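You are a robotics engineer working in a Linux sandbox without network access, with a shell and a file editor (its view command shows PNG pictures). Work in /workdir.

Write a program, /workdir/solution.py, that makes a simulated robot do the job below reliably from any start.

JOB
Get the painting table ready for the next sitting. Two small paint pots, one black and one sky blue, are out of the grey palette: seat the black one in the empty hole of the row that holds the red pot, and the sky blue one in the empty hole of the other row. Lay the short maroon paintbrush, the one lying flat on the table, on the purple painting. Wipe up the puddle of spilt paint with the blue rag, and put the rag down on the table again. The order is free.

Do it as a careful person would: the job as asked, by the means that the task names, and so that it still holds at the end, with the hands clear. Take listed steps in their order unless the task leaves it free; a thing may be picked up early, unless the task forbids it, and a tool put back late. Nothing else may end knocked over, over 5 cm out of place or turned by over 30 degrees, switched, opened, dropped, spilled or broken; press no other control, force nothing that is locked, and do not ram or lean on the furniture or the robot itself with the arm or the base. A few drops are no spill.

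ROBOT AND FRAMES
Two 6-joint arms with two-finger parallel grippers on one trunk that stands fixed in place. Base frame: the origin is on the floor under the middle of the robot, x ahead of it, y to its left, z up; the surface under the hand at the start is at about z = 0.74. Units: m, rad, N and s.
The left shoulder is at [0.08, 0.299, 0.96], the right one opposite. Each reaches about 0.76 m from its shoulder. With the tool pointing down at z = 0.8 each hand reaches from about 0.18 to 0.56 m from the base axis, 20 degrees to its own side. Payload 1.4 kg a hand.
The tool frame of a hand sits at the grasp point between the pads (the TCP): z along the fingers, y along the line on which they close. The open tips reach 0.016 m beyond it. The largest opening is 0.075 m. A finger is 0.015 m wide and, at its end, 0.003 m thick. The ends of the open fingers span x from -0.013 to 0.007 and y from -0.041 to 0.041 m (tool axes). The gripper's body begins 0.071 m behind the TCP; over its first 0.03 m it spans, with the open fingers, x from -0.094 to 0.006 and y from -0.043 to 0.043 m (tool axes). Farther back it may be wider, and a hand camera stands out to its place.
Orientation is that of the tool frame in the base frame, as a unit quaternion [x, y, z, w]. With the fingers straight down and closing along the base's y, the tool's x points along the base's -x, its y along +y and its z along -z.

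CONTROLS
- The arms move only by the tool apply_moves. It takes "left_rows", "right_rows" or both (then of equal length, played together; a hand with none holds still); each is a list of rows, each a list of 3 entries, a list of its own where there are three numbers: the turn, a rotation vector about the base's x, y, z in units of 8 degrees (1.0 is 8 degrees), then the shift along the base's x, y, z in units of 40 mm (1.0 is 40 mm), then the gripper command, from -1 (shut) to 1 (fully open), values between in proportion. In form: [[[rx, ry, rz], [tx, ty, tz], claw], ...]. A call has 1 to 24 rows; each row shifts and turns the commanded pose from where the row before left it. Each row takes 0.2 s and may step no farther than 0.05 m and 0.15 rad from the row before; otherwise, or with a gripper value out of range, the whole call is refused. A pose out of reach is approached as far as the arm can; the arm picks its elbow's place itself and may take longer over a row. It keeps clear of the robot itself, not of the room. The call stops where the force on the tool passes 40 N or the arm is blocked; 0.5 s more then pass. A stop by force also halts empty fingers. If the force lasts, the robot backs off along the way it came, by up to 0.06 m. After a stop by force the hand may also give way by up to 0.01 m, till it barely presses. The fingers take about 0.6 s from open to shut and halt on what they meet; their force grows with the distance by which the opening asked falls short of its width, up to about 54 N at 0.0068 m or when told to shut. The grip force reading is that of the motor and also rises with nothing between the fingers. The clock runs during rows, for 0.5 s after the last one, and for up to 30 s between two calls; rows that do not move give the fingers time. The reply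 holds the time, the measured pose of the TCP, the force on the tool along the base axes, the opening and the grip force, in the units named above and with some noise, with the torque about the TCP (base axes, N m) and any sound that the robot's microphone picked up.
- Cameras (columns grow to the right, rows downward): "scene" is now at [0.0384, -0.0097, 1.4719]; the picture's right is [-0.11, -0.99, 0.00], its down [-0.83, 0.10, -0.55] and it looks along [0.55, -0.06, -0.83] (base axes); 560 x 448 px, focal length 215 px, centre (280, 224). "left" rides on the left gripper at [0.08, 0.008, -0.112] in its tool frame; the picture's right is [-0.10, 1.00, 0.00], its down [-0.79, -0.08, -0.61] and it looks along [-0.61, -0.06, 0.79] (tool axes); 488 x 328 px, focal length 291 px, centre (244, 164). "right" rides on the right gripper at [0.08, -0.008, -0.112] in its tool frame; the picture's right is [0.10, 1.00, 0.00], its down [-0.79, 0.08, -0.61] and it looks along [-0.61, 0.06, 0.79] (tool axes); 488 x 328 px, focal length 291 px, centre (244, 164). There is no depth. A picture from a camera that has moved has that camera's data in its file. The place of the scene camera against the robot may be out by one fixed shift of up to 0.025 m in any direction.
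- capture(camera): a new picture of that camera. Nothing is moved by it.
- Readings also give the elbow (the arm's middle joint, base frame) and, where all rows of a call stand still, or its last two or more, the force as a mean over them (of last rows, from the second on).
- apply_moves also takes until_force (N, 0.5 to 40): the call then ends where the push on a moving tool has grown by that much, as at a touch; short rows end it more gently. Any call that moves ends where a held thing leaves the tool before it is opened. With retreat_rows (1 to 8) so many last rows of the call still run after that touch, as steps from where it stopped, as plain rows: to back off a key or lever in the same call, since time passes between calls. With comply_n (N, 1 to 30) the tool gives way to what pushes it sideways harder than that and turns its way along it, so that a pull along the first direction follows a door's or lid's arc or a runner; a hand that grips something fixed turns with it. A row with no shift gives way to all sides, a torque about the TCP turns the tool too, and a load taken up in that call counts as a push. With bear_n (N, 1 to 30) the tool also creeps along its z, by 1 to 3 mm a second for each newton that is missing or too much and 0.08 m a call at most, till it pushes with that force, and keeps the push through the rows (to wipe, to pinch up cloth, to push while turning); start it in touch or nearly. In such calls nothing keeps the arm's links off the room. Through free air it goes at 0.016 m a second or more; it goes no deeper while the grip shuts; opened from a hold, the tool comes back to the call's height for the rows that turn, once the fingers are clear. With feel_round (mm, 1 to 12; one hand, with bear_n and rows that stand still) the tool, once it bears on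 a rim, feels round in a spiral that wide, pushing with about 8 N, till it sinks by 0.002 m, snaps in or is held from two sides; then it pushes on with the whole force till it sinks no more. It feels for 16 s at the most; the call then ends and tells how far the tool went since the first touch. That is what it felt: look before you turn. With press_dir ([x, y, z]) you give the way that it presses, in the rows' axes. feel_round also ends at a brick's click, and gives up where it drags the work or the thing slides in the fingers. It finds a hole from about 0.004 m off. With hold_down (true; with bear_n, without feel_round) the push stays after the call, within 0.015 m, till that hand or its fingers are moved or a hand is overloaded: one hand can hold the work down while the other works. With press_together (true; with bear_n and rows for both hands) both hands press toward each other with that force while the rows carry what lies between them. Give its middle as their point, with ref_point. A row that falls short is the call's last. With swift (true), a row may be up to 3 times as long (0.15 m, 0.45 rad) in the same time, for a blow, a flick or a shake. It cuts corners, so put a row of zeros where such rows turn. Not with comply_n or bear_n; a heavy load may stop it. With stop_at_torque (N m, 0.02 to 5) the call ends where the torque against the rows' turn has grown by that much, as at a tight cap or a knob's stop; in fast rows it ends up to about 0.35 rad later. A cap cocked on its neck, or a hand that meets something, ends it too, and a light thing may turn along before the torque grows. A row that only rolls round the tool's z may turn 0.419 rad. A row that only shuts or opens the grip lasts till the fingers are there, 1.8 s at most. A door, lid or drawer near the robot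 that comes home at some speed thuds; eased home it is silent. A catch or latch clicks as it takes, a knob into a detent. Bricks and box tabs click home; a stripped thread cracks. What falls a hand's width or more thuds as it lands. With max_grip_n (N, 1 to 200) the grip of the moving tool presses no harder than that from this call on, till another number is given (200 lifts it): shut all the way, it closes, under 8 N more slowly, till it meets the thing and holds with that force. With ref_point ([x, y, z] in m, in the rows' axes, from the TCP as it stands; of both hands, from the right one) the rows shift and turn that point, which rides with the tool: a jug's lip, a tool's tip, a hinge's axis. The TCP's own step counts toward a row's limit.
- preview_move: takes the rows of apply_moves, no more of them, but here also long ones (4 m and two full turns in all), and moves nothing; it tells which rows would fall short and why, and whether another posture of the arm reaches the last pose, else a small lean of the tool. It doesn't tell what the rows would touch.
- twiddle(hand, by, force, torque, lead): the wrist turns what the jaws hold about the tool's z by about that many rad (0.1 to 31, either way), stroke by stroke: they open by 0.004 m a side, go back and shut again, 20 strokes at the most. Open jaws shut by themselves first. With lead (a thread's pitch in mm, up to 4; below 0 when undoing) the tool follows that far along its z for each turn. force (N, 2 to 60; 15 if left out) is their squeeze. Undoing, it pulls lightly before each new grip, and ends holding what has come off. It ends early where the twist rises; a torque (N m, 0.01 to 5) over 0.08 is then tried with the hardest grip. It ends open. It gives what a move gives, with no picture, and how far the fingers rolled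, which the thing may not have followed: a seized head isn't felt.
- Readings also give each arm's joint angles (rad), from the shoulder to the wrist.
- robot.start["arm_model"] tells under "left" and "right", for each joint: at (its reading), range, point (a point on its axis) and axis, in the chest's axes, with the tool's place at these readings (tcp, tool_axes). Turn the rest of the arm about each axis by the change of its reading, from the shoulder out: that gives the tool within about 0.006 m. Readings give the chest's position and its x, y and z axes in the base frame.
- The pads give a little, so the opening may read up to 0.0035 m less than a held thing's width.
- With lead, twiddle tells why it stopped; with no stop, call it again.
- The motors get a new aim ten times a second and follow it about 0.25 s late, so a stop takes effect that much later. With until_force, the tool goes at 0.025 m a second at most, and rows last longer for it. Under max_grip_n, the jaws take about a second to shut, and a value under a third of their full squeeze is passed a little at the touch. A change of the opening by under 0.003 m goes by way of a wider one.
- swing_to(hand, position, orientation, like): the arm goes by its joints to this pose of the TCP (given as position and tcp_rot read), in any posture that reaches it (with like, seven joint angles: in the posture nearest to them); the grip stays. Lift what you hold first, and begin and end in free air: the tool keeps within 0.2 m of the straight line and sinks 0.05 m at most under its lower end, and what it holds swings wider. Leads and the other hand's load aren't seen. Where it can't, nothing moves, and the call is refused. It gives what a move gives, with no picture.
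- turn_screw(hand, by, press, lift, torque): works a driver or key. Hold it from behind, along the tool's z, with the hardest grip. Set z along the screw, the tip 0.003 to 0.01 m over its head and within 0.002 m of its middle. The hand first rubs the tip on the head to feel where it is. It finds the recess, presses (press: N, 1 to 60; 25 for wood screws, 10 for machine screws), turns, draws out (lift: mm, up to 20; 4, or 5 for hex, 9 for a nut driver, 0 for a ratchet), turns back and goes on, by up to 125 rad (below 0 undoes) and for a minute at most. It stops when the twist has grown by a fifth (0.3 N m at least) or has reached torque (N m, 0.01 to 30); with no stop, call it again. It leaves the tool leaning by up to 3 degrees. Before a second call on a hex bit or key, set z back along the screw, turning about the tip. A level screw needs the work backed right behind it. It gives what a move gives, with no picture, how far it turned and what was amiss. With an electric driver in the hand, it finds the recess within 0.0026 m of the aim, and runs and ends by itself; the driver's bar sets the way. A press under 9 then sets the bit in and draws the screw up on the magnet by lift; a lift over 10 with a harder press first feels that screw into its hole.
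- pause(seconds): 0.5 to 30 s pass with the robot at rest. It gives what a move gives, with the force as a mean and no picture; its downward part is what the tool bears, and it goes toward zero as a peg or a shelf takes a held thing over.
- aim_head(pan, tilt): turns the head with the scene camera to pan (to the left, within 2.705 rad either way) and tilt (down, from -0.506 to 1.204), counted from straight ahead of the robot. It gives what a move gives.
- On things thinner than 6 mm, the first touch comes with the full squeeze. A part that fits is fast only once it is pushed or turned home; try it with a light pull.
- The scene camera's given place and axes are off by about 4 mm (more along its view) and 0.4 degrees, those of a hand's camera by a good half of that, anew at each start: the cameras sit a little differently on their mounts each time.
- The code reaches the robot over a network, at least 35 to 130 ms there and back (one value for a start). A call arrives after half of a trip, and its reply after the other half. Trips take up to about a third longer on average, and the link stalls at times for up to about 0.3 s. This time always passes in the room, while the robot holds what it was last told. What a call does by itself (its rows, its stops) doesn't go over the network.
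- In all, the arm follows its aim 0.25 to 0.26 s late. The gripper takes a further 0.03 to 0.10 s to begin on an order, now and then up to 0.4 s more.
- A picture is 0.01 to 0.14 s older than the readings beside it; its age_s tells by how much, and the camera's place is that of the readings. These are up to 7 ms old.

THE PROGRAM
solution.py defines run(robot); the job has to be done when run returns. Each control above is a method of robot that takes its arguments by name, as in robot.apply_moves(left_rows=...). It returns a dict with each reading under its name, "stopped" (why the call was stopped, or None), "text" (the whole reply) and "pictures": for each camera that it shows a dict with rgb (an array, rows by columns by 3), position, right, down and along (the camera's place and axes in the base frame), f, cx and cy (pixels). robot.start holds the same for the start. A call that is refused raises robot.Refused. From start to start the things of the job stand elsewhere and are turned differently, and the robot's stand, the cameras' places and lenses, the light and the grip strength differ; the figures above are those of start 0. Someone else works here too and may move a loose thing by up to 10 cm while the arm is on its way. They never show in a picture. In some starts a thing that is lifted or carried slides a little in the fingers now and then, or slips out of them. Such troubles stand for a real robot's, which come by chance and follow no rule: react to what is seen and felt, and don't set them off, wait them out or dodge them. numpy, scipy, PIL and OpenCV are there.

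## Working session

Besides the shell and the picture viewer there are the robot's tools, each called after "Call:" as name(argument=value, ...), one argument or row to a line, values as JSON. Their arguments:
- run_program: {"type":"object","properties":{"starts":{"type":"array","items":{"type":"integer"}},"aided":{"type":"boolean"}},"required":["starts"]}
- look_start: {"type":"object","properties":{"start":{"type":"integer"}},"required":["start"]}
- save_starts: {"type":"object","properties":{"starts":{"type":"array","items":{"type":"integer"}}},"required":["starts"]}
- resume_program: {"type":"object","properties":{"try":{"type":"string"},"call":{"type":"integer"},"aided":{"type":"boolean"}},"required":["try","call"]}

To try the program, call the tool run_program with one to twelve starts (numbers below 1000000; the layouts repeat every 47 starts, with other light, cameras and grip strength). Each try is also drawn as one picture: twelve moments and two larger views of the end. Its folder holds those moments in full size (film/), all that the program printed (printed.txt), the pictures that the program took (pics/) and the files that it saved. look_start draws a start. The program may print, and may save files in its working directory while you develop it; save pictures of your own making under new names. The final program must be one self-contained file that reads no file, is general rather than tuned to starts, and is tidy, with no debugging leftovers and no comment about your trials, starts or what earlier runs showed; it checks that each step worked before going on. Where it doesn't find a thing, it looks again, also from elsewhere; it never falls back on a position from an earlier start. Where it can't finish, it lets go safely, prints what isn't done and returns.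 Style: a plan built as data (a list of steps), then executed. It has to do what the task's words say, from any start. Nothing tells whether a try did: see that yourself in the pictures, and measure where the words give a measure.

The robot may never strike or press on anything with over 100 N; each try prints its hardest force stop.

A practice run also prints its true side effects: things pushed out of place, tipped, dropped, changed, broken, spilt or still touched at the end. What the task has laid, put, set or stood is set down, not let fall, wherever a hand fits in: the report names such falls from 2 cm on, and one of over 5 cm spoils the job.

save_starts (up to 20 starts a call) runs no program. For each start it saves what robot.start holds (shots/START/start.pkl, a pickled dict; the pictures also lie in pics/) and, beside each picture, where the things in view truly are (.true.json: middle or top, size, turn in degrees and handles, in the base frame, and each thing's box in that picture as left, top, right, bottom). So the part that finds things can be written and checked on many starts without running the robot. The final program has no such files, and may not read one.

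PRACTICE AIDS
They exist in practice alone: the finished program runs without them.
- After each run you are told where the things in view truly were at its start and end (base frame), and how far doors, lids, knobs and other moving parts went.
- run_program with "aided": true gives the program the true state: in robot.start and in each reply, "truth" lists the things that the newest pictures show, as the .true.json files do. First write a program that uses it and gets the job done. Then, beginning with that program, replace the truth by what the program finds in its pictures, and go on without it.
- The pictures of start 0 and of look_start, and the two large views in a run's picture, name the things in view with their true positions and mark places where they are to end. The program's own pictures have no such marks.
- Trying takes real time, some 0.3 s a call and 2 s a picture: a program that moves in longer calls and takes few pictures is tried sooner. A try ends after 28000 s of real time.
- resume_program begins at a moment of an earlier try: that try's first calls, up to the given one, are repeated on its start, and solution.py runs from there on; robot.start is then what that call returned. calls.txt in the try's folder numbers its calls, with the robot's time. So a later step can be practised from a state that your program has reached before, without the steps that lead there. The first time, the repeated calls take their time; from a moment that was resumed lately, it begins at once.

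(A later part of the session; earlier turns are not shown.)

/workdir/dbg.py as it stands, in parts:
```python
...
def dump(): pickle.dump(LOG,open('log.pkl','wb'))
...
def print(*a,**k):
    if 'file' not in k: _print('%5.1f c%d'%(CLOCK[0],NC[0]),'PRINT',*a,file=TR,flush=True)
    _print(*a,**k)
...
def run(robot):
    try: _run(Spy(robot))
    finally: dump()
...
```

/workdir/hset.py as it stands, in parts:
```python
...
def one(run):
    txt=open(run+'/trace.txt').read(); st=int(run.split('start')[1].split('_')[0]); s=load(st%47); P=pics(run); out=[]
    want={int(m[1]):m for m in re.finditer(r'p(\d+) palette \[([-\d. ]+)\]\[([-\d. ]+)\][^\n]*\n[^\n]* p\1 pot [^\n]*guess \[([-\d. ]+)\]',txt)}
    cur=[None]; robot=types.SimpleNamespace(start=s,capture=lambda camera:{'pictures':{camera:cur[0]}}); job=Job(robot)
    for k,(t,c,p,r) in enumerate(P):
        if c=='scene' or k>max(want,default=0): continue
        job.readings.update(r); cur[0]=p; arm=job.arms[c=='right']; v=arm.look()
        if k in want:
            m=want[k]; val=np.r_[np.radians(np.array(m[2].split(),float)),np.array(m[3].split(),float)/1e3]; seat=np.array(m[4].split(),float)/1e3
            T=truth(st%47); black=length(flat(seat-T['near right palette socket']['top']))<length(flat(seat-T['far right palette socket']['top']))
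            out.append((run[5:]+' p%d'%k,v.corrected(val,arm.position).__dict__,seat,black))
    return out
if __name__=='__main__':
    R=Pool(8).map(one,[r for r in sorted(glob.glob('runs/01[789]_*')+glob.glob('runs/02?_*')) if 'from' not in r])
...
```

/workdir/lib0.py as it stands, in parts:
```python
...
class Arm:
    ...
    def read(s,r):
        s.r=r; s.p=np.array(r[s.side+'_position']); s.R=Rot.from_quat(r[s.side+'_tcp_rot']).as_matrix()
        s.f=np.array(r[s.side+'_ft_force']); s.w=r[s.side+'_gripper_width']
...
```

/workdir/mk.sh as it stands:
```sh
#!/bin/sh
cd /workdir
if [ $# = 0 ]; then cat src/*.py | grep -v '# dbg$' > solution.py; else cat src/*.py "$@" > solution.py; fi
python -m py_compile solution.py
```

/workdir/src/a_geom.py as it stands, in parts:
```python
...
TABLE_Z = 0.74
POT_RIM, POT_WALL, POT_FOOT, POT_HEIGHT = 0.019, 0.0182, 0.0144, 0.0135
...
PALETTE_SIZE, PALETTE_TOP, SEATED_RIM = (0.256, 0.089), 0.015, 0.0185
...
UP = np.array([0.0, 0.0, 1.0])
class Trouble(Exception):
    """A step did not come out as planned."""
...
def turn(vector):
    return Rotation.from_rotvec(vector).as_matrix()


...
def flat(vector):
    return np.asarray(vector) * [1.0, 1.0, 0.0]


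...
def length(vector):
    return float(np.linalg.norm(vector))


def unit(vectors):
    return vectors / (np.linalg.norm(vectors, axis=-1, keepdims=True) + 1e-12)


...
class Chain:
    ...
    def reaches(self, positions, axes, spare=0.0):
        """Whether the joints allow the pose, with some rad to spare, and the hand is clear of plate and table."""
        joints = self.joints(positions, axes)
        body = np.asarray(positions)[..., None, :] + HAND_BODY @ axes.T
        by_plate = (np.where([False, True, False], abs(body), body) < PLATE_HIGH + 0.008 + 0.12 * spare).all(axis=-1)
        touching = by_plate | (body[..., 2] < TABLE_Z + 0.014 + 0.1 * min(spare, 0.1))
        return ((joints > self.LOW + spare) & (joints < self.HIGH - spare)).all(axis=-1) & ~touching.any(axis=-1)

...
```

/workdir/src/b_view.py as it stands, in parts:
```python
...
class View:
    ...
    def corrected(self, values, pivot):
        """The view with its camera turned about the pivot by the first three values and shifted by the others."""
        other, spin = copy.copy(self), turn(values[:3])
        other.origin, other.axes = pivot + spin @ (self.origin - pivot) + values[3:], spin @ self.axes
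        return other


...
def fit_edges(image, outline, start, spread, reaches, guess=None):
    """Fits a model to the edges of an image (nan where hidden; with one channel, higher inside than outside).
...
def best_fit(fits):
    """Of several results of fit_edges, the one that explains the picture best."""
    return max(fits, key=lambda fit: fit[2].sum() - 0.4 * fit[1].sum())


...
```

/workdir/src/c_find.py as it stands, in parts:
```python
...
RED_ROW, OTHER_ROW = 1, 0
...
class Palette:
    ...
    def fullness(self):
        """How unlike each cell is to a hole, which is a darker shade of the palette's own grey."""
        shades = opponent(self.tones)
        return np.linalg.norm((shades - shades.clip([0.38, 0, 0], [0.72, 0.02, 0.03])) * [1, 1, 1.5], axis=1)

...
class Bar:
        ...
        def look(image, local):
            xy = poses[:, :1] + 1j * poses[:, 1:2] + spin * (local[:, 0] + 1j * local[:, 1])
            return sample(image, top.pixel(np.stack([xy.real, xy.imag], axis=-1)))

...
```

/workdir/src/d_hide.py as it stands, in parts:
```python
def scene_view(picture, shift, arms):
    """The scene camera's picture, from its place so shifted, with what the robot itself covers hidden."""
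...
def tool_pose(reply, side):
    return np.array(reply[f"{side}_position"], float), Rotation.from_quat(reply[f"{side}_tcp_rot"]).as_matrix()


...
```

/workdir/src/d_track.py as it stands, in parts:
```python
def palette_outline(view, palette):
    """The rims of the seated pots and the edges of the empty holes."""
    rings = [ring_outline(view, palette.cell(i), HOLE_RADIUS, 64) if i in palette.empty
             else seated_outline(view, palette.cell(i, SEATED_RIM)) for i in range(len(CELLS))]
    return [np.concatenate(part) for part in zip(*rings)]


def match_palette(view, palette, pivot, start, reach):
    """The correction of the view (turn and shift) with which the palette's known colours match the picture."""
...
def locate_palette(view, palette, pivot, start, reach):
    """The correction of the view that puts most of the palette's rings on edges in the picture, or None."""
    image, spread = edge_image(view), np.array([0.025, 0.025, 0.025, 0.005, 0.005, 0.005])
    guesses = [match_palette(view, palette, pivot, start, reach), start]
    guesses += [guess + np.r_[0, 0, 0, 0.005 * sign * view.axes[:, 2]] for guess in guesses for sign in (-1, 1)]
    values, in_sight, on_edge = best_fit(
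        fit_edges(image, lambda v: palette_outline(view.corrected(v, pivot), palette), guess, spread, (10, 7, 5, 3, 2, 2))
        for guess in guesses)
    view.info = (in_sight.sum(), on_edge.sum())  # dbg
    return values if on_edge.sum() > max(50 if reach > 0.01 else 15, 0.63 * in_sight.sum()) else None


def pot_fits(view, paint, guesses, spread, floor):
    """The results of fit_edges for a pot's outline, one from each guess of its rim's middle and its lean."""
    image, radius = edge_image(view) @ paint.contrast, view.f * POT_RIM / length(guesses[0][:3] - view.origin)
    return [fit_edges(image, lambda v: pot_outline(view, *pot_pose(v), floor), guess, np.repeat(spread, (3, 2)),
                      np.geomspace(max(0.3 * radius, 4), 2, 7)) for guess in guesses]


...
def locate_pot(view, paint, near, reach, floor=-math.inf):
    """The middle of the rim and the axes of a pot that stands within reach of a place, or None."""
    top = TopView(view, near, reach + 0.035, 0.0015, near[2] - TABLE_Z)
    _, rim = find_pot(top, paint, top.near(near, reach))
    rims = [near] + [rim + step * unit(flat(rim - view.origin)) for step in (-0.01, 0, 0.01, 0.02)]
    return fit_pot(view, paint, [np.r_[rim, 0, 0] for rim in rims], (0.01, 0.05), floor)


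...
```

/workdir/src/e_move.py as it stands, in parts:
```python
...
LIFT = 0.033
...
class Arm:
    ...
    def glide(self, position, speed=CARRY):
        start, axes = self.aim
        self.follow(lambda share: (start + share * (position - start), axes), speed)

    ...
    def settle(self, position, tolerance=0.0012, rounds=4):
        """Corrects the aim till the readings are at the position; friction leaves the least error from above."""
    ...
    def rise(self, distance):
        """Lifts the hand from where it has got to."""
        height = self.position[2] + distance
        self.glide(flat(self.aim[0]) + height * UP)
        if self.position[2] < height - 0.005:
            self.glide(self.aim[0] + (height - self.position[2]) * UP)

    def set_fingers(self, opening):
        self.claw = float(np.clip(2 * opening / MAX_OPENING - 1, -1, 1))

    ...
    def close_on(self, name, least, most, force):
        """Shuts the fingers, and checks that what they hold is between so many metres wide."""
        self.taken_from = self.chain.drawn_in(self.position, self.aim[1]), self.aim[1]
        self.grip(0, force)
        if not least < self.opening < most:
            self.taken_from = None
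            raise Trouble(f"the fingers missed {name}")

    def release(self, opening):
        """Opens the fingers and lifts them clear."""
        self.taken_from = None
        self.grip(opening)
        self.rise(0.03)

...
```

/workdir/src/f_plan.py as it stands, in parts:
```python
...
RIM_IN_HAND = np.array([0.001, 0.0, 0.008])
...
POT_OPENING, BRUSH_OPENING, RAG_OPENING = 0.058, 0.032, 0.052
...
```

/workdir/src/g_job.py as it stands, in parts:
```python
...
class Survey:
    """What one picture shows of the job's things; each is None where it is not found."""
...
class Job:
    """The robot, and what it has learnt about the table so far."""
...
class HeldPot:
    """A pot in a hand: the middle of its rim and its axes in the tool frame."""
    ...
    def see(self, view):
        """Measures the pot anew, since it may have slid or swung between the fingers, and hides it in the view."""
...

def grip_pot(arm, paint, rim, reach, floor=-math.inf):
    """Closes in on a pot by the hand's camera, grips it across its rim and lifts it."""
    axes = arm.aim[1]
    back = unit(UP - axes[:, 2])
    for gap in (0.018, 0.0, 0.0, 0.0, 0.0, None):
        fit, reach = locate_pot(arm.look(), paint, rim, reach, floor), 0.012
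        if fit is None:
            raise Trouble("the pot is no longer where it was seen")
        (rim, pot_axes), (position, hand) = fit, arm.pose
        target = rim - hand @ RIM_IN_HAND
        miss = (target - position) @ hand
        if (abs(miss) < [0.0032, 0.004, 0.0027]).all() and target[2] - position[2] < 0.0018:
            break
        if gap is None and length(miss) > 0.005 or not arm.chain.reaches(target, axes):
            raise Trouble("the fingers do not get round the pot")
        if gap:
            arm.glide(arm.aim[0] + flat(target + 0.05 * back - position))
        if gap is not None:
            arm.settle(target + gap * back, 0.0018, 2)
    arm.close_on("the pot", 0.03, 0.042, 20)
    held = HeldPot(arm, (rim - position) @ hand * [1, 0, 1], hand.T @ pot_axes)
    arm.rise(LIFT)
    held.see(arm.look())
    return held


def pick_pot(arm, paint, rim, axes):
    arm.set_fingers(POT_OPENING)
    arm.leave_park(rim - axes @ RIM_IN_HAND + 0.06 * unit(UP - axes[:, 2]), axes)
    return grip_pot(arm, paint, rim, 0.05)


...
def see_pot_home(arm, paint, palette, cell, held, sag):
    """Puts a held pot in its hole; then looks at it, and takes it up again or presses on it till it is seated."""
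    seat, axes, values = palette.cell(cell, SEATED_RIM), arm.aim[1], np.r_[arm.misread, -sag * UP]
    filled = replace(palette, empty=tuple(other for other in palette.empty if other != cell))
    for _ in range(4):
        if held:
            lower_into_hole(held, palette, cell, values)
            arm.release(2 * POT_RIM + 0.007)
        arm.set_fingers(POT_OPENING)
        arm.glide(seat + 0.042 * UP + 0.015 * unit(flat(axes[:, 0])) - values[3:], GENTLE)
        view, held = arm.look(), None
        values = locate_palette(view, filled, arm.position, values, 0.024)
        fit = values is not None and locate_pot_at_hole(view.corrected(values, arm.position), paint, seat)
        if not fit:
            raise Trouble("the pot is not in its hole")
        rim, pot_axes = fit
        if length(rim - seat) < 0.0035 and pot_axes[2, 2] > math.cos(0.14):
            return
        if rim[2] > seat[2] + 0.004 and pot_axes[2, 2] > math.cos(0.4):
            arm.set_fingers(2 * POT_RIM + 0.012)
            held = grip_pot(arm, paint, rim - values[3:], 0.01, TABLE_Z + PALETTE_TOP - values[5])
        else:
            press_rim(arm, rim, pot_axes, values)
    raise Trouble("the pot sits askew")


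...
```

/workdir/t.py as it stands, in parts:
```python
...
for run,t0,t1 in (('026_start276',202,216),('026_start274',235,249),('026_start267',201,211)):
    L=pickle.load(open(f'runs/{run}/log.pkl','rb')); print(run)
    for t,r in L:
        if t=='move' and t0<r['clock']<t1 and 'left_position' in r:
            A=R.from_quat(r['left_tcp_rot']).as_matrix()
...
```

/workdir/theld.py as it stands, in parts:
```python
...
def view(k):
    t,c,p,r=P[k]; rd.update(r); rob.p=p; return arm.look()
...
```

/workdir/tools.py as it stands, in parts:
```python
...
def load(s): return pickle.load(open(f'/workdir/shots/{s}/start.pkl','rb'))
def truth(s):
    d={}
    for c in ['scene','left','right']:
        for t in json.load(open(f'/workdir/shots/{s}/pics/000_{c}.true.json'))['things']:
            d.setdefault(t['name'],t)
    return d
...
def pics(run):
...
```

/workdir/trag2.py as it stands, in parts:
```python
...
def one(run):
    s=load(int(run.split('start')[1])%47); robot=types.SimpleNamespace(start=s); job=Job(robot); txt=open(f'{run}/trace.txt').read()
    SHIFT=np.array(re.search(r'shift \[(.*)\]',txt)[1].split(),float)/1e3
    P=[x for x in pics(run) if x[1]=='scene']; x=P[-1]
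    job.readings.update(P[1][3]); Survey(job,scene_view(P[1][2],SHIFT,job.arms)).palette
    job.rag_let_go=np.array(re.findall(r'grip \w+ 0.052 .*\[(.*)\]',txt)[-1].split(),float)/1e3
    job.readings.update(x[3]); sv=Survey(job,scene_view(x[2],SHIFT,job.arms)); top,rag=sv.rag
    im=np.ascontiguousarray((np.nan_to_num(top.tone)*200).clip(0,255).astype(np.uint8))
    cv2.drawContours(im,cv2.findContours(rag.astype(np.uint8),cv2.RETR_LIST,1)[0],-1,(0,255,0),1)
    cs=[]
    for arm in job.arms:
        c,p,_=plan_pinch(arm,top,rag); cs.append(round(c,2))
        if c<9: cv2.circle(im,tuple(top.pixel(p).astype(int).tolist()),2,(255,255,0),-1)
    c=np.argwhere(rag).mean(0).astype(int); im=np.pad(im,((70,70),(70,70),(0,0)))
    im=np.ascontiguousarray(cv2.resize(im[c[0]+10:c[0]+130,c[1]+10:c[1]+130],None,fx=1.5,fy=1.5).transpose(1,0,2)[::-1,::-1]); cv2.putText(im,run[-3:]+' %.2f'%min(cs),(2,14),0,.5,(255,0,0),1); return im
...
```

View /workdir/tmp/b.png

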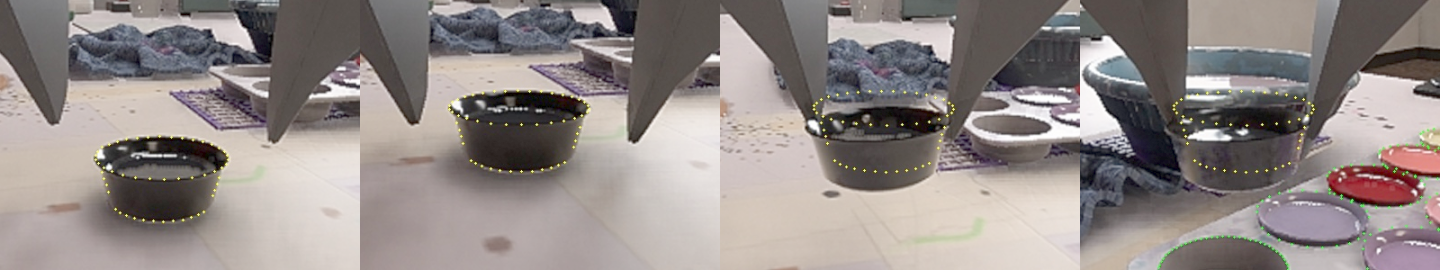

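```bash
cd /workdir; cat > gset.py <<'E'
# data set: every pot grip, with the pose before and after closing and the views of the held pot
exec(open('hset.py').read().split('def one')[0])
def one(run):
    txt=open(run+'/trace.txt').read(); st=int(run.split('start')[1].split('_')[0]); s=load(st%47); P=pics(run); out=[]
    L=pickle.load(open(run+'/log.pkl','rb'))
    cur=[None]; robot=types.SimpleNamespace(start=s,capture=lambda camera:{'pictures':{camera:cur[0]}}); job=Job(robot); V={}
    M=list(re.finditer(r'p(\d+) pot \[([-\d. ]+)\]\[([-\d. ]+)\][^\n]*\n *([\d.]+) c\d+ grip (\w+) 0.000 -> (0.03\d*) [\d.]+ \[([-\d. ]+)\]\n((?:[^\n]*(?:held|palette|settle|touch)[^\n]*\n)+)',txt))
    for k,(t,c,p,r) in enumerate(P):
        if c=='scene': continue
        job.readings.update(r); cur[0]=p; arm=job.arms[c=='right']; V[k]=(arm.look().__dict__,arm.pose)
    for m in M:
        k=int(m[1]); rim=np.array(m[2].split(),float)/1e3; lean=np.radians(np.array(m[3].split(),float)); n=m[8].count('held')
        after=[tool_pose(r,m[5]) for t,r in L if t=='move' and abs(r['clock']-float(m[4]))<.06 and 'left_position' in r][0]
        H=re.findall(r'held \[(.*?)\] \[(.*?)\] (\d+) (\d+)',m[8])
        out.append(dict(name=run[5:].replace('start','')+' p%d'%k,rim=rim,axes=turn([-lean[1],lean[0],0]),before=V[k][1],after=after,width=float(m[6]),views=[V[k+1+i] for i in range(n) if k+1+i in V][:6],H=H))
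    return out
if __name__=='__main__':
    R=Pool(8).map(one,sorted(glob.glob('runs/019_*')+glob.glob('runs/02[067]_*')))
    R=[x for r in R for x in r]; pickle.dump(R,open('tmp/gset.pkl','wb')); print(len(R))
    np.set_printoptions(precision=1,suppress=True)
    A=[]
    for g in R:
        b=(g['rim']-g['before'][0])@g['before'][1]*1e3; a=(g['rim']-g['after'][0])@g['after'][1]*1e3; h=np.array(g['H'][0][0].split(),float); ok=int(g['H'][0][3])>.6*int(g['H'][0][2])
        tilt=math.acos(-g['before'][1][2,2]); A.append([*b[::2],*a[::2],*h[::2],ok,tilt,b[1]])
        if not ok or abs(a-b)[::2].max()>3.5: print(g['name'],'tilt %.2f'%tilt,'before',b,'after',a,'seen',h[::2],ok,g['width'])
    A=np.array(A); G=A[A[:,6]>0]
    print('seen-before',(G[:,4:6]-G[:,:2]).mean(0),(G[:,4:6]-G[:,:2]).std(0),'seen-after',(G[:,4:6]-G[:,2:4]).mean(0),(G[:,4:6]-G[:,2:4]).std(0))
    for lo,hi in((0,.3),(.3,.55),(.55,1)):
        g=A[(A[:,7]>=lo)&(A[:,7]<hi)]; print(lo,len(g),'before',g[:,:2].mean(0),'shift',(g[:,2:4]-g[:,:2]).mean(0),(g[:,2:4]-g[:,:2]).std(0),'seen',g[g[:,6]>0,4:6].mean(0))
E
python gset.py
```

```text
102
019_103 p18 tilt 0.57 before [1.6 1.1 9.8] after [-0.2  2.   5.9] seen [-1.9  7.3] True 0.0374
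019_135 p15 tilt 0.55 before [-1.5  0.6  8.8] after [2.9 0.7 7.9] seen [ 0.9 10. ] True 0.0355
019_139 p5 tilt 0.48 before [-0.4 -1.6  8.2] after [ 4.3 -1.4  7.7] seen [3.1 9.8] True 0.0349
020_99 p5 tilt 0.77 before [-0.5  1.4 10.1] after [1.5 1.7 9.5] seen [-0.5 10.1] False 0.0355
026_269 p15 tilt 0.41 before [1.8 2.1 7.5] after [6.8 2.5 7.4] seen [1.9 7.4] False 0.035
026_270 p5 tilt 0.64 before [3.2 0.6 7.7] after [2.3 0.8 7.1] seen [3.2 7.8] False 0.0347
027_291 p18 tilt 0.57 before [2.1 0.5 7.7] after [-0.5  0.3  4.4] seen [2.1 7.7] False 0.0372
027_320 p20 tilt 0.55 before [ 1.2 -0.4  9.8] after [ 6.6 -0.4  9.1] seen [ 5.1 11.2] True 0.0345
027_321 p5 tilt 0.77 before [ 0.5 -1.4  8. ] after [ 5.2 -1.2  7. ] seen [3.4 9.2] True 0.0355
027_324 p5 tilt 0.76 before [0.9 1.2 8.7] after [8.1 1.9 7.6] seen [0.9 8.7] False 0.0353
seen-before [ 0.  -0.2] [1.4 0.8] seen-after [-0.5  0.5] [0.7 0.6]
0 31 before [1.4 7.6] shift [-1. -1.] [1.  0.7] seen [0.4 6.8]
0.3 14 before [1.8 7.6] shift [ 0.9 -0.8] [2.1 0.6] seen [1.7 7.5]
0.55 57 before [1.1 8. ] shift [ 1.4 -0.6] [1.7 0.8] seen [1.8 8.1]
```

```bash
cd /workdir; cat > t.py <<'E'
exec(open('hset.py').read().split('def one')[0])
np.set_printoptions(precision=1,suppress=True)
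run='runs/027_start324'; txt=open(run+'/trace.txt').read(); s=load(324%47); P=pics(run)
cur=[None]; robot=types.SimpleNamespace(start=s,capture=lambda camera:{'pictures':{camera:cur[0]}}); job=Job(robot)
SHIFT=np.array(re.search(r'shift \[(.*)\]',txt)[1].split(),float)/1e3
for k,(t,c,p,r) in enumerate(P[:26]):
    job.readings.update(r)
    if c=='scene': pal=Survey(job,scene_view(p,SHIFT,job.arms)).palette; print(k,pal.middle*1e3,round(math.degrees(pal.heading),1),pal.fullness()[list(job.holes.values())]*100); continue
    cur[0]=p; arm=job.arms[c=='right']; v=arm.look()
    if k in (21,23,25):
        filled=replace(pal,empty=tuple(o for o in pal.empty if o!=job.holes[RED_ROW]))
        for reach in (.024,.05):
          for st in (np.r_[np.radians([2.4,1.6,-4.5]),0,0,0],np.r_[np.radians([2.4,1.6,-4.5]),0,0,-.007],np.r_[np.radians([2.4,1.6,-2]),0,0,0]):
            f=locate_palette(v,filled,arm.position,st,reach); print('  ',k,reach,v.info[0],v.info[1],f is not None and (np.degrees(f[:3]),f[3:]*1e3))
E
python t.py
```

```text
0 [ 696.5 -141.1  740. ] 316.0 [0.5 0. ]
2 [ 693.8 -145.4  740. ] 313.2 [0.  0.6]
20 [ 691. -140.  740.] 316.4 [11.1  0.9]
   21 0.024 236 124 False
   21 0.024 240 190 (array([ 2.3,  1.6, -1.5]), array([-0.6, -3.3, -8.2]))
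   21 0.024 237 120 False
   21 0.05 245 125 False
   21 0.05 239 190 (array([ 2.3,  1.6, -1.4]), array([-0.6, -3.3, -8.2]))
   21 0.05 236 128 False
22 [ 691.  -139.9  740. ] 316.3 [17.8  0.4]
   23 0.024 245 139 False
   23 0.024 247 197 (array([ 2.3,  1.6, -1.5]), array([-0.3, -3.2, -8.2]))
   23 0.024 249 136 False
   23 0.05 246 138 False
   23 0.05 247 198 (array([ 2.3,  1.6, -1.5]), array([-0.5, -3.1, -8.1]))
   23 0.05 245 140 False
24 [ 691.1 -139.8  740. ] 316.1 [17.5  0. ]
   25 0.024 253 144 False
   25 0.024 250 205 (array([ 2.2,  1.6, -1.6]), array([ 0. , -2.6, -7.9]))
   25 0.024 253 135 False
   25 0.05 252 139 False
   25 0.05 250 199 (array([ 2.2,  1.6, -1.6]), array([ 0. , -2.6, -7.8]))
   25 0.05 253 136 False
```

```bash
cd /workdir; cp -r src src_old5; python - <<'E'
s=open('src/d_track.py').read()
a=s.index('    guesses = [match_palette('); b=s.index('def pot_fits')
s=s[:a]+'''    for height in (0, -0.008, 0.008) if reach > 0.01 else (0,):
        first = start + np.r_[0, 0, 0, height * UP]
        guesses = [match_palette(view, palette, pivot, first, reach), first]
        guesses += [guess + np.r_[0, 0, 0, 0.005 * sign * view.axes[:, 2]] for guess in guesses for sign in (-1, 1)]
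        values, in_sight, on_edge = best_fit(
            fit_edges(image, lambda v: palette_outline(view.corrected(v, pivot), palette), guess, spread,
                      (10, 7, 5, 3, 2, 2)) for guess in guesses)
        view.info = (in_sight.sum(), on_edge.sum())  # dbg
        if on_edge.sum() > max(50 if reach > 0.01 else 15, 0.63 * in_sight.sum()):
            return values
    return None


'''+s[b:]
open('src/d_track.py','w').write(s)
s=open('src/g_job.py').read()
a=s.index('def grip_pot('); b=s.index('def pick_pot(')
s=s[:a]+'''def close_in_on_pot(arm, paint, rim, reach, floor):
    """Brings the open fingers round a pot's rim by the hand's camera; returns the rim's middle and the pot's axes."""
    axes = arm.aim[1]
    back = unit(UP - axes[:, 2])
    for gap in (0.018, 0.0, 0.0, 0.0, 0.012, 0.0, 0.0, None):
        fit, reach = locate_pot(arm.look(), paint, rim, reach, floor), 0.012
        if fit is None:
            raise Trouble("the pot is no longer where it was seen")
        rim, (position, hand) = fit[0], arm.pose
        target = rim - hand @ RIM_IN_HAND
        miss = (target - position) @ hand
        if (abs(miss) < [0.0032, 0.004, 0.0027]).all() and target[2] - position[2] < 0.0018:
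            break
        if gap is None and length(miss) > 0.005 or not arm.chain.reaches(target, axes):
            raise Trouble("the fingers do not get round the pot")
        if gap and length(miss) > 0.015:
            arm.glide(arm.aim[0] + flat(target + 0.05 * back - position))
        if gap is not None:
            arm.settle(target + gap * back, 0.0018, 2)
    return fit


def grip_pot(arm, paint, rim, reach, floor=-math.inf):
    """Grips a pot across its rim and lifts it; grips it anew where the hand has slid to the rim's edge in closing."""
    opening = arm.opening
    for tries_left in (2, 1, 0):
        rim, pot_axes = close_in_on_pot(arm, paint, rim, reach, floor)
        arm.close_on("the pot", 0.03, 0.042, 20)
        position, hand = arm.pose
        held = HeldPot(arm, (rim - position) @ hand * [1, 0, 1], hand.T @ pot_axes)
        if not tries_left or (held.rim - RIM_IN_HAND < [0.005, 1, 0.0035]).all():
            break
        arm.release(opening)
        reach = 0.02
    arm.rise(LIFT)
    held.see(arm.look())
    return held


'''+s[b:]
open('src/g_job.py','w').write(s)
E
python t.py | grep -v "^[0-9]" | awk 'NR%3==1'; grep -n "grip_pot" src/*.py dbg.py inject.py
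```

```text
   21 0.024 239 188 (array([ 2.3,  1.6, -1.5]), array([-0.4, -3.3, -8.3]))
   21 0.05 238 191 (array([ 2.3,  1.6, -1.5]), array([-0.5, -3.3, -8.3]))
   23 0.024 247 196 (array([ 2.2,  1.6, -1.6]), array([-0.4, -3.1, -8.2]))
   23 0.05 247 201 (array([ 2.3,  1.5, -1.5]), array([-0.3, -3.2, -8.2]))
   25 0.024 250 200 (array([ 2.2,  1.6, -1.6]), array([ 0.3, -2.7, -8. ]))
   25 0.05 250 204 (array([ 2.2,  1.6, -1.6]), array([-0. , -2.6, -7.8]))
src/g_job.py:219:def grip_pot(arm, paint, rim, reach, floor=-math.inf):
src/g_job.py:239:    return grip_pot(arm, paint, rim, 0.05)
src/g_job.py:314:            held = grip_pot(arm, paint, rim - values[3:], 0.01, TABLE_Z + PALETTE_TOP - values[5])
```

```bash
cd /workdir; python - <<'E'
s=open('src/g_job.py').read()
s=s.replace("def grip_pot(arm, paint, rim, reach, floor=-math.inf):","def grip_pot(arm, paint, rim, reach, opening, floor=-math.inf):")
s=s.replace('''    opening = arm.opening
    for tries_left''','''    arm.set_fingers(opening)
    for tries_left''')
s=s.replace("return grip_pot(arm, paint, rim, 0.05)","return grip_pot(arm, paint, rim, 0.05, POT_OPENING)")
s=s.replace('''            arm.set_fingers(2 * POT_RIM + 0.012)
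            held = grip_pot(arm, paint, rim - values[3:], 0.01, TABLE_Z + PALETTE_TOP - values[5])''','''            held = grip_pot(arm, paint, rim - values[3:], 0.01, 2 * POT_RIM + 0.012, TABLE_Z + PALETTE_TOP - values[5])''')
open('src/g_job.py','w').write(s)
E
./mk.sh dbg.py
cat > moved.py <<'E'
from tools import *
import re,sys
for r in sorted(sum((glob.glob('runs/'+p) for p in sys.argv[1:]),[])):
    T=truth(int(r.split('start')[1])%47); txt=open(r+'/trace.txt').read(); V=lambda s:np.array(s.split(),float)[:2]/1e3
    d=[min(np.linalg.norm(V(m)-T[n]['middle' if 'middle' in T[n] else 'centre'][:2]) for n in ('black paint pot','sky blue paint pot')) for m in re.findall(r'PLAN pot \[(.*?)\]',txt)]
    n='short maroon paintbrush'; d+=[np.linalg.norm(V(m)-T[n]['middle' if 'middle' in T[n] else 'centre'][:2]) for m in re.findall(r'PLAN brush \[(.*?)\]',txt)]
    if max(d)>.02: print(r,np.round(d,3))
E
python -c "
from tools import *
print(truth(3)['black paint pot'].keys())"; python moved.py '01[789]_*' '02[067]_*'; python -c "
import random; random.seed(5); l=[random.randrange(1000,1000000) for _ in range(12)]; print(l,[x%47 for x in l])"
```

```text
dict_keys(['name', 'centre', 'size', 'yaw', 'tilt', 'foot_top_z', 'box'])
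runs/017_start106 [0.002 0.006 0.024]
runs/017_start142 [0.018 0.709 0.709 0.705 0.705 0.011 0.01 ]
runs/018_start189 [0.    0.    0.119 0.001 0.003]
runs/019_start131 [0.016 0.343 0.137 0.398 0.398 0.398 0.009 0.013]
runs/027_start286 [0.005 0.002 0.035]
runs/027_start324 [0.005 0.141 0.141 0.141 0.005 0.005]
[654159, 268853, 778820, 376951, 834820, 724985, 989230, 883388, 776839, 684704, 968127, 556787] [13, 13, 30, 11, 6, 10, 21, 23, 23, 8, 21, 25]
```

Call:
run_program(
  starts=[654159,778820,376951,834820,724985,989230,883388,684704,556787,470042,47001,940031],
)

```text
start 654159: the program ran to its end; ended at 306 s after 181 calls; force stops 0; side effects: none; picture: runs/028_start654159/film.png
truly, at the start (base frame, m): black paint pot middle [0.499, -0.011, 0.748], turned 55.0 degrees; near right palette socket top [0.603, -0.092, 0.743], turned 135.0 degrees; sky blue paint pot middle [0.344, -0.052, 0.748], turned -67.0 degrees; far right palette socket top [0.572, -0.121, 0.743], turned 135.0 degrees; short maroon paintbrush middle [0.325, -0.284, 0.744], turned -134.0 degrees; painted canvas panel middle [0.528, -0.464, 0.742], turned 105.0 degrees; paint rag middle [0.705, 0.044, 0.749]; painting table top [0.59, -0.144, 0.74], turned 135.0 degrees; mauve paint pot middle [0.601, -0.151, 0.751], turned -40.0 degrees; pink paint pot middle [0.63, -0.181, 0.751], turned -77.0 degrees; grey paint pot middle [0.632, -0.122, 0.751], turned -77.0 degrees; ice blue paint pot middle [0.659, -0.212, 0.751], turned 71.0 degrees; paint palette middle [0.66, -0.182, 0.748], turned 134.0 degrees; red paint pot middle [0.661, -0.152, 0.751], turned -114.0 degrees; coral paint pot middle [0.69, -0.183, 0.751], turned -40.0 degrees; violet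 paint pot middle [0.689, -0.242, 0.751], turned -3.0 degrees
truly, at the end (base frame, m): black paint pot middle [0.603, -0.092, 0.751], turned 13.0 degrees; near right palette socket top [0.602, -0.092, 0.743], turned 135.0 degrees; sky blue paint pot middle [0.572, -0.121, 0.751], turned -110.0 degrees; far right palette socket top [0.572, -0.121, 0.743], turned 135.0 degrees; short maroon paintbrush middle [0.526, -0.451, 0.748], turned -138.0 degrees; painted canvas panel middle [0.528, -0.465, 0.742], turned 105.0 degrees; paint rag middle [0.696, 0.046, 0.748]; painting table top [0.59, -0.144, 0.74], turned 135.0 degrees; tablet middle [0.535, 0.506, 1.034], turned 137.0 degrees
The painting table is ready.

start 778820: the program ran to its end; ended at 316 s after 187 calls; force stops 0; side effects: none; picture: runs/028_start778820/film.png
truly, at the start (base frame, m): black paint pot middle [0.49, -0.013, 0.748], turned 136.0 degrees; near right palette socket top [0.603, -0.092, 0.743], turned 135.0 degrees; sky blue paint pot middle [0.339, -0.112, 0.748], turned 85.0 degrees; far right palette socket top [0.572, -0.121, 0.743], turned 135.0 degrees; short maroon paintbrush middle [0.275, -0.26, 0.744], turned -159.0 degrees; painted canvas panel middle [0.392, -0.484, 0.742], turned 141.0 degrees; paint rag middle [0.705, 0.044, 0.749]; painting table top [0.59, -0.144, 0.74], turned 135.0 degrees; mauve paint pot middle [0.601, -0.151, 0.751], turned -40.0 degrees; pink paint pot middle [0.63, -0.181, 0.751], turned -77.0 degrees; grey paint pot middle [0.632, -0.122, 0.751], turned -77.0 degrees; ice blue paint pot middle [0.659, -0.212, 0.751], turned 71.0 degrees; paint palette middle [0.66, -0.182, 0.748], turned 134.0 degrees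; red paint pot middle [0.661, -0.152, 0.751], turned -114.0 degrees; violet paint pot middle [0.689, -0.242, 0.751], turned -3.0 degrees; coral paint pot middle [0.69, -0.183, 0.751], turned -40.0 degrees
truly, at the end (base frame, m): black paint pot middle [0.602, -0.092, 0.751], turned 97.0 degrees; near right palette socket top [0.603, -0.092, 0.743], turned 135.0 degrees; sky blue paint pot middle [0.572, -0.121, 0.751], turned 54.0 degrees; far right palette socket top [0.572, -0.121, 0.743], turned 135.0 degrees; short maroon paintbrush middle [0.384, -0.482, 0.748], turned -158.0 degrees; painted canvas panel middle [0.392, -0.483, 0.742], turned 141.0 degrees; paint rag middle [0.7, 0.044, 0.749]; painting table top [0.59, -0.144, 0.74], turned 135.0 degrees; tablet middle [0.535, 0.506, 1.034], turned 136.0 degrees
The painting table is ready.

start 376951: the program ran to its end; ended at 297 s after 188 calls; force stops 0; side effects: none; picture: runs/028_start376951/film.png
truly, at the start (base frame, m): black paint pot middle [0.412, -0.171, 0.748], turned -24.0 degrees; near right palette socket top [0.603, -0.162, 0.743], turned 135.0 degrees; sky blue paint pot middle [0.515, -0.16, 0.748], turned -44.0 degrees; far right palette socket top [0.572, -0.192, 0.743], turned 135.0 degrees; short maroon paintbrush middle [0.259, -0.29, 0.744], turned -117.0 degrees; painted canvas panel middle [0.516, -0.472, 0.742], turned 52.0 degrees; paint rag middle [0.705, -0.026, 0.749]; painting table top [0.59, -0.215, 0.74], turned 135.0 degrees; mauve paint pot middle [0.601, -0.222, 0.751], turned -40.0 degrees; pink paint pot middle [0.63, -0.252, 0.751], turned -77.0 degrees; grey paint pot middle [0.632, -0.193, 0.751], turned -77.0 degrees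; ice blue paint pot middle [0.659, -0.282, 0.751], turned 71.0 degrees; paint palette middle [0.66, -0.253, 0.748], turned 134.0 degrees; red paint pot middle [0.661, -0.223, 0.751], turned -114.0 degrees; violet paint pot middle [0.689, -0.313, 0.751], turned -3.0 degrees
truly, at the end (base frame, m): black paint pot middle [0.602, -0.163, 0.751], turned -51.0 degrees; near right palette socket top [0.602, -0.163, 0.743], turned 135.0 degrees; sky blue paint pot middle [0.572, -0.192, 0.751], turned -54.0 degrees; far right palette socket top [0.572, -0.192, 0.743], turned 135.0 degrees; short maroon paintbrush middle [0.505, -0.461, 0.748], turned -172.0 degrees; painted canvas panel middle [0.516, -0.472, 0.742], turned 52.0 degrees; paint rag middle [0.696, -0.013, 0.749]; painting table top [0.59, -0.215, 0.74], turned 135.0 degrees; tablet middle [0.535, 0.435, 1.034], turned 136.0 degrees
The painting table is ready.

start 834820: the program ran to its end; ended at 299 s after 203 calls; force stops 0; side effects: none; picture: runs/028_start834820/film.png
truly, at the start (base frame, m): black paint pot middle [0.225, 0.228, 0.748], turned -41.0 degrees; near right palette socket top [0.491, 0.311, 0.743], turned 180.0 degrees; sky blue paint pot middle [0.392, 0.23, 0.748], turned 143.0 degrees; far right palette socket top [0.49, 0.269, 0.743], turned 180.0 degrees; short maroon paintbrush middle [0.251, -0.003, 0.744], turned -174.0 degrees; painted canvas panel middle [0.671, -0.007, 0.742], turned -46.0 degrees; paint rag middle [0.467, 0.479, 0.749]; painting table top [0.519, 0.265, 0.74], turned 180.0 degrees; grey paint pot middle [0.533, 0.31, 0.751], turned -32.0 degrees; mauve paint pot middle [0.532, 0.268, 0.751], turned 5.0 degrees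; red paint pot middle [0.575, 0.309, 0.751], turned -69.0 degrees; pink paint pot middle [0.574, 0.267, 0.751], turned -32.0 degrees; paint palette middle [0.596, 0.288, 0.748], turned 179.0 degrees; rinse bowl middle [0.591, 0.413, 0.766], turned -145.0 degrees; coral paint pot middle [0.617, 0.308, 0.751], turned 5.0 degrees; ice blue paint pot middle [0.616, 0.266, 0.751], turned 116.0 degrees
truly, at the end (base frame, m): black paint pot middle [0.494, 0.313, 0.751], turned -69.0 degrees; near right palette socket top [0.495, 0.313, 0.743], turned 179.0 degrees; sky blue paint pot middle [0.494, 0.271, 0.751], turned 112.0 degrees; far right palette socket top [0.493, 0.271, 0.743], turned 179.0 degrees; short maroon paintbrush middle [0.626, 0.043, 0.748], turned 44.0 degrees; painted canvas panel middle [0.671, -0.007, 0.742], turned -46.0 degrees; paint rag middle [0.47, 0.476, 0.749]; painting table top [0.519, 0.265, 0.74], turned 180.0 degrees
The painting table is ready.

start 724985: the program ran to its end; ended at 282 s after 170 calls; force stops 0; side effects: none; picture: runs/028_start724985/film.png
truly, at the start (base frame, m): black paint pot middle [0.407, 0.339, 0.748], turned -71.0 degrees; near right palette socket top [0.541, 0.411, 0.743], turned 180.0 degrees; sky blue paint pot middle [0.412, 0.235, 0.748], turned -39.0 degrees; far right palette socket top [0.54, 0.369, 0.743], turned 180.0 degrees; short maroon paintbrush middle [0.477, -0.032, 0.744], turned -93.0 degrees; painted canvas panel middle [0.738, 0.119, 0.742], turned -65.0 degrees; paint rag middle [0.517, 0.579, 0.749]; painting table top [0.569, 0.365, 0.74], turned 180.0 degrees; mauve paint pot middle [0.582, 0.368, 0.751], turned 5.0 degrees; grey paint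 pot middle [0.583, 0.41, 0.751], turned -32.0 degrees
truly, at the end (base frame, m): black paint pot middle [0.541, 0.411, 0.751], turned -33.0 degrees; near right palette socket top [0.541, 0.411, 0.743], turned 180.0 degrees; sky blue paint pot middle [0.54, 0.369, 0.751], turned 9.0 degrees; far right palette socket top [0.54, 0.369, 0.743], turned 180.0 degrees; short maroon paintbrush middle [0.685, 0.109, 0.748], turned -21.0 degrees; painted canvas panel middle [0.738, 0.119, 0.742], turned -65.0 degrees; paint rag middle [0.515, 0.577, 0.749]; painting table top [0.569, 0.365, 0.74], turned 180.0 degrees
The painting table is ready.

start 989230: the program ran to its end; ended at 394 s after 236 calls; force stops 0; side effects: none; picture: runs/028_start989230/film.png
truly, at the start (base frame, m): black paint pot middle [0.435, 0.056, 0.748], turned 58.0 degrees; near right palette socket top [0.638, -0.056, 0.743], turned 135.0 degrees; sky blue paint pot middle [0.438, -0.15, 0.748], turned 59.0 degrees; far right palette socket top [0.608, -0.085, 0.743], turned 135.0 degrees; short maroon paintbrush middle [0.214, -0.184, 0.744], turned -128.0 degrees; painted canvas panel middle [0.582, -0.445, 0.742], turned 74.0 degrees; paint rag middle [0.74, 0.08, 0.749]; painting table top [0.625, -0.109, 0.74], turned 135.0 degrees; mauve paint pot middle [0.637, -0.116, 0.751], turned -40.0 degrees; pink paint pot middle [0.666, -0.146, 0.751], turned -77.0 degrees; grey paint pot middle [0.667, -0.087, 0.751], turned -77.0 degrees; ice blue paint pot middle [0.695, -0.176, 0.751], turned 71.0 degrees; paint palette middle [0.695, -0.147, 0.748], turned 134.0 degrees; red paint pot middle [0.696, -0.117, 0.751], turned -114.0 degrees
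truly, at the end (base frame, m): black paint pot middle [0.638, -0.057, 0.751], turned 11.0 degrees; near right palette socket top [0.638, -0.056, 0.743], turned 135.0 degrees; sky blue paint pot middle [0.608, -0.086, 0.751], turned 35.0 degrees; far right palette socket top [0.608, -0.085, 0.743], turned 135.0 degrees; short maroon paintbrush middle [0.569, -0.451, 0.748], turned -79.0 degrees; painted canvas panel middle [0.58, -0.446, 0.742], turned 75.0 degrees; paint rag middle [0.721, 0.088, 0.749]; painting table top [0.625, -0.109, 0.74], turned 135.0 degrees; tablet middle [0.571, 0.541, 1.034], turned 137.0 degrees
The painting table is ready.

start 883388: the program ran to its end; ended at 289 s after 172 calls; force stops 0; side effects: none; picture: runs/028_start883388/film.png
truly, at the start (base frame, m): black paint pot middle [0.367, 0.403, 0.748], turned -77.0 degrees; near right palette socket top [0.541, 0.411, 0.743], turned -180.0 degrees; sky blue paint pot middle [0.28, 0.339, 0.748], turned -115.0 degrees; far right palette socket top [0.54, 0.369, 0.743], turned -180.0 degrees; short maroon paintbrush middle [0.347, 0.204, 0.744], turned 175.0 degrees; painted canvas panel middle [0.709, 0.014, 0.742], turned -71.0 degrees; paint rag middle [0.517, 0.58, 0.749]; painting table top [0.569, 0.365, 0.74], turned -180.0 degrees; mauve paint pot middle [0.582, 0.368, 0.751], turned 5.0 degrees; grey paint pot middle [0.583, 0.41, 0.751], turned -32.0 degrees; pink paint pot middle [0.624, 0.367, 0.751], turned -32.0 degrees; red paint pot middle [0.625, 0.409, 0.751], turned -69.0 degrees; paint palette middle [0.646, 0.388, 0.748], turned 179.0 degrees; ice blue paint pot middle [0.666, 0.367, 0.751], turned 116.0 degrees; coral paint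 pot middle [0.667, 0.409, 0.751], turned 5.0 degrees; rinse bowl middle [0.641, 0.513, 0.766], turned -145.0 degrees
truly, at the end (base frame, m): black paint pot middle [0.541, 0.411, 0.751], turned -54.0 degrees; near right palette socket top [0.541, 0.411, 0.743], turned -180.0 degrees; sky blue paint pot middle [0.54, 0.369, 0.751], turned -125.0 degrees; far right palette socket top [0.54, 0.369, 0.743], turned -180.0 degrees; short maroon paintbrush middle [0.698, -0.008, 0.748], turned -116.0 degrees; painted canvas panel middle [0.709, 0.014, 0.742], turned -71.0 degrees; paint rag middle [0.518, 0.579, 0.749]; painting table top [0.569, 0.365, 0.74], turned -180.0 degrees
The painting table is ready.

start 684704: the program ran to its end; ended at 293 s after 172 calls; force stops 0; side effects: none; picture: runs/028_start684704/film.png
truly, at the start (base frame, m): black paint pot middle [0.367, 0.251, 0.748], turned 159.0 degrees; near right palette socket top [0.541, 0.361, 0.743], turned 180.0 degrees; sky blue paint pot middle [0.273, 0.301, 0.748], turned 66.0 degrees; far right palette socket top [0.54, 0.319, 0.743], turned 180.0 degrees; short maroon paintbrush middle [0.389, 0.112, 0.744], turned -114.0 degrees; painted canvas panel middle [0.686, -0.02, 0.742], turned 142.0 degrees; paint rag middle [0.517, 0.529, 0.749]; painting table top [0.569, 0.315, 0.74], turned 180.0 degrees; grey paint pot middle [0.583, 0.36, 0.751], turned -32.0 degrees; mauve paint pot middle [0.582, 0.318, 0.751], turned 5.0 degrees; red paint pot middle [0.625, 0.359, 0.751], turned -69.0 degrees; pink paint pot middle [0.624, 0.317, 0.751], turned -32.0 degrees; paint palette middle [0.646, 0.338, 0.748], turned 179.0 degrees; rinse bowl middle [0.641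, 0.463, 0.766], turned -145.0 degrees; coral paint pot middle [0.667, 0.358, 0.751], turned 5.0 degrees; ice blue paint pot middle [0.666, 0.316, 0.751], turned 116.0 degrees
truly, at the end (base frame, m): black paint pot middle [0.541, 0.361, 0.751], turned -151.0 degrees; near right palette socket top [0.541, 0.361, 0.743], turned -180.0 degrees; sky blue paint pot middle [0.54, 0.319, 0.751], turned -26.0 degrees; far right palette socket top [0.54, 0.319, 0.743], turned -180.0 degrees; short maroon paintbrush middle [0.652, -0.009, 0.748], turned -113.0 degrees; painted canvas panel middle [0.685, -0.02, 0.742], turned 142.0 degrees; paint rag middle [0.515, 0.536, 0.748]; painting table top [0.569, 0.315, 0.74], turned 180.0 degrees
The painting table is ready.

start 556787: the program ran to its end; ended at 399 s after 245 calls; force stops 0; side effects: none; picture: runs/028_start556787/film.png
truly, at the start (base frame, m): black paint pot middle [0.468, -0.072, 0.748], turned 122.0 degrees; near right palette socket top [0.567, -0.127, 0.743], turned 135.0 degrees; sky blue paint pot middle [0.376, -0.014, 0.748], turned 97.0 degrees; far right palette socket top [0.537, -0.156, 0.743], turned 135.0 degrees; short maroon paintbrush middle [0.253, -0.094, 0.744], turned 121.0 degrees; painted canvas panel middle [0.451, -0.471, 0.742], turned -110.0 degrees; paint rag middle [0.669, 0.009, 0.749]; painting table top [0.554, -0.18, 0.74], turned 135.0 degrees; mauve paint pot middle [0.566, -0.187, 0.751], turned -40.0 degrees; pink paint pot middle [0.595, -0.217, 0.751], turned -77.0 degrees; grey paint pot middle [0.596, -0.157, 0.751], turned -77.0 degrees; ice blue paint pot middle [0.624, -0.247, 0.751], turned 71.0 degrees; paint palette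 middle [0.625, -0.217, 0.748], turned 134.0 degrees; red paint pot middle [0.625, -0.188, 0.751], turned -114.0 degrees; violet paint pot middle [0.653, -0.277, 0.751], turned -3.0 degrees; coral paint pot middle [0.654, -0.218, 0.751], turned -40.0 degrees
truly, at the end (base frame, m): black paint pot middle [0.567, -0.127, 0.751], turned 93.0 degrees; near right palette socket top [0.567, -0.127, 0.743], turned 135.0 degrees; sky blue paint pot middle [0.537, -0.156, 0.751], turned 55.0 degrees; far right palette socket top [0.537, -0.156, 0.743], turned 135.0 degrees; short maroon paintbrush middle [0.443, -0.466, 0.748], turned 117.0 degrees; painted canvas panel middle [0.451, -0.471, 0.742], turned -110.0 degrees; paint rag middle [0.667, 0.014, 0.749]; painting table top [0.554, -0.18, 0.74], turned 135.0 degrees; tablet middle [0.5, 0.471, 1.034], turned 136.0 degrees
The painting table is ready.

start 470042: the program ran to its end; ended at 305 s after 192 calls; force stops 0; side effects: none; picture: runs/028_start470042/film.png
truly, at the start (base frame, m): black paint pot middle [0.492, -0.082, 0.748], turned 164.0 degrees; near right palette socket top [0.638, -0.056, 0.743], turned 135.0 degrees; sky blue paint pot middle [0.382, 0.014, 0.748], turned 156.0 degrees; far right palette socket top [0.608, -0.085, 0.743], turned 135.0 degrees; short maroon paintbrush middle [0.196, -0.119, 0.744], turned 160.0 degrees; painted canvas panel middle [0.515, -0.472, 0.742], turned -21.0 degrees; paint rag middle [0.74, 0.08, 0.749]; painting table top [0.625, -0.109, 0.74], turned 135.0 degrees; mauve paint pot middle [0.637, -0.116, 0.751], turned -40.0 degrees; pink paint pot middle [0.666, -0.146, 0.751], turned -77.0 degrees; grey paint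 pot middle [0.667, -0.087, 0.751], turned -77.0 degrees; ice blue paint pot middle [0.695, -0.176, 0.751], turned 71.0 degrees; paint palette middle [0.695, -0.147, 0.748], turned 134.0 degrees; red paint pot middle [0.696, -0.117, 0.751], turned -114.0 degrees; violet paint pot middle [0.724, -0.207, 0.751], turned -3.0 degrees; coral paint pot middle [0.725, -0.147, 0.751], turned -40.0 degrees
truly, at the end (base frame, m): black paint pot middle [0.637, -0.056, 0.751], turned 142.0 degrees; near right palette socket top [0.638, -0.057, 0.743], turned 135.0 degrees; sky blue paint pot middle [0.607, -0.086, 0.751], turned 115.0 degrees; far right palette socket top [0.607, -0.086, 0.743], turned 135.0 degrees; short maroon paintbrush middle [0.504, -0.467, 0.748], turned -115.0 degrees; painted canvas panel middle [0.514, -0.472, 0.742], turned -21.0 degrees; paint rag middle [0.735, 0.086, 0.748]; painting table top [0.625, -0.109, 0.74], turned 135.0 degrees; tablet middle [0.571, 0.541, 1.034], turned 136.0 degrees
The painting table is ready.

start 47001: the program ran to its end; ended at 290 s after 165 calls; force stops 0; side effects: none; picture: runs/028_start47001/film.png
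truly, at the start (base frame, m): black paint pot middle [0.203, 0.373, 0.748], turned 90.0 degrees; near right palette socket top [0.491, 0.361, 0.743], turned 180.0 degrees; sky blue paint pot middle [0.304, 0.203, 0.748], turned -87.0 degrees; far right palette socket top [0.49, 0.319, 0.743], turned 180.0 degrees; short maroon paintbrush middle [0.251, 0.019, 0.744], turned -149.0 degrees; painted canvas panel middle [0.707, 0.033, 0.742], turned 133.0 degrees; paint rag middle [0.467, 0.529, 0.749]; painting table top [0.519, 0.315, 0.74], turned 180.0 degrees; mauve paint pot middle [0.532, 0.318, 0.751], turned 5.0 degrees; grey paint pot middle [0.533, 0.36, 0.751], turned -32.0 degrees; pink paint pot middle [0.574, 0.317, 0.751], turned -32.0 degrees; red paint pot middle [0.575, 0.359, 0.751], turned -69.0 degrees; paint palette middle [0.596, 0.338, 0.748], turned 179.0 degrees; rinse bowl middle [0.591, 0.463, 0.766], turned -145.0 degrees; ice blue paint pot middle [0.616, 0.316, 0.751], turned 116.0 degrees; coral paint pot middle [0.617, 0.358, 0.751], turned 5.0 degrees
truly, at the end (base frame, m): black paint pot middle [0.493, 0.361, 0.751], turned 169.0 degrees; near right palette socket top [0.494, 0.361, 0.743], turned 180.0 degrees; sky blue paint pot middle [0.492, 0.319, 0.751], turned -21.0 degrees; far right palette socket top [0.492, 0.319, 0.743], turned 180.0 degrees; short maroon paintbrush middle [0.679, 0.015, 0.748], turned -93.0 degrees; painted canvas panel middle [0.706, 0.033, 0.742], turned 133.0 degrees; paint rag middle [0.469, 0.526, 0.748]; painting table top [0.519, 0.315, 0.74], turned 180.0 degrees
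The painting table is ready.

start 940031: the program ran to its end; ended at 290 s after 171 calls; force stops 0; side effects: none; picture: runs/028_start940031/film.png
truly, at the start (base frame, m): black paint pot middle [0.41, 0.361, 0.748], turned -151.0 degrees; near right palette socket top [0.541, 0.361, 0.743], turned 180.0 degrees; sky blue paint pot middle [0.412, 0.235, 0.748], turned 173.0 degrees; far right palette socket top [0.54, 0.319, 0.743], turned 180.0 degrees; short maroon paintbrush middle [0.423, 0.016, 0.744], turned 155.0 degrees; painted canvas panel middle [0.754, 0.103, 0.742], turned -86.0 degrees; paint rag middle [0.517, 0.529, 0.749]; painting table top [0.569, 0.315, 0.74], turned 180.0 degrees; grey paint pot middle [0.583, 0.36, 0.751], turned -32.0 degrees; mauve paint pot middle [0.582, 0.318, 0.751], turned 5.0 degrees; red paint pot middle [0.625, 0.359, 0.751], turned -69.0 degrees; pink paint pot middle [0.624, 0.317, 0.751], turned -32.0 degrees
truly, at the end (base frame, m): black paint pot middle [0.541, 0.361, 0.751], turned -114.0 degrees; near right palette socket top [0.541, 0.362, 0.743], turned 180.0 degrees; sky blue paint pot middle [0.54, 0.32, 0.751], turned -135.0 degrees; far right palette socket top [0.54, 0.32, 0.743], turned 180.0 degrees; short maroon paintbrush middle [0.722, 0.092, 0.748], turned -130.0 degrees; painted canvas panel middle [0.754, 0.103, 0.742], turned -86.0 degrees; paint rag middle [0.519, 0.528, 0.749]; painting table top [0.569, 0.315, 0.74], turned 180.0 degrees
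The painting table is ready.
```

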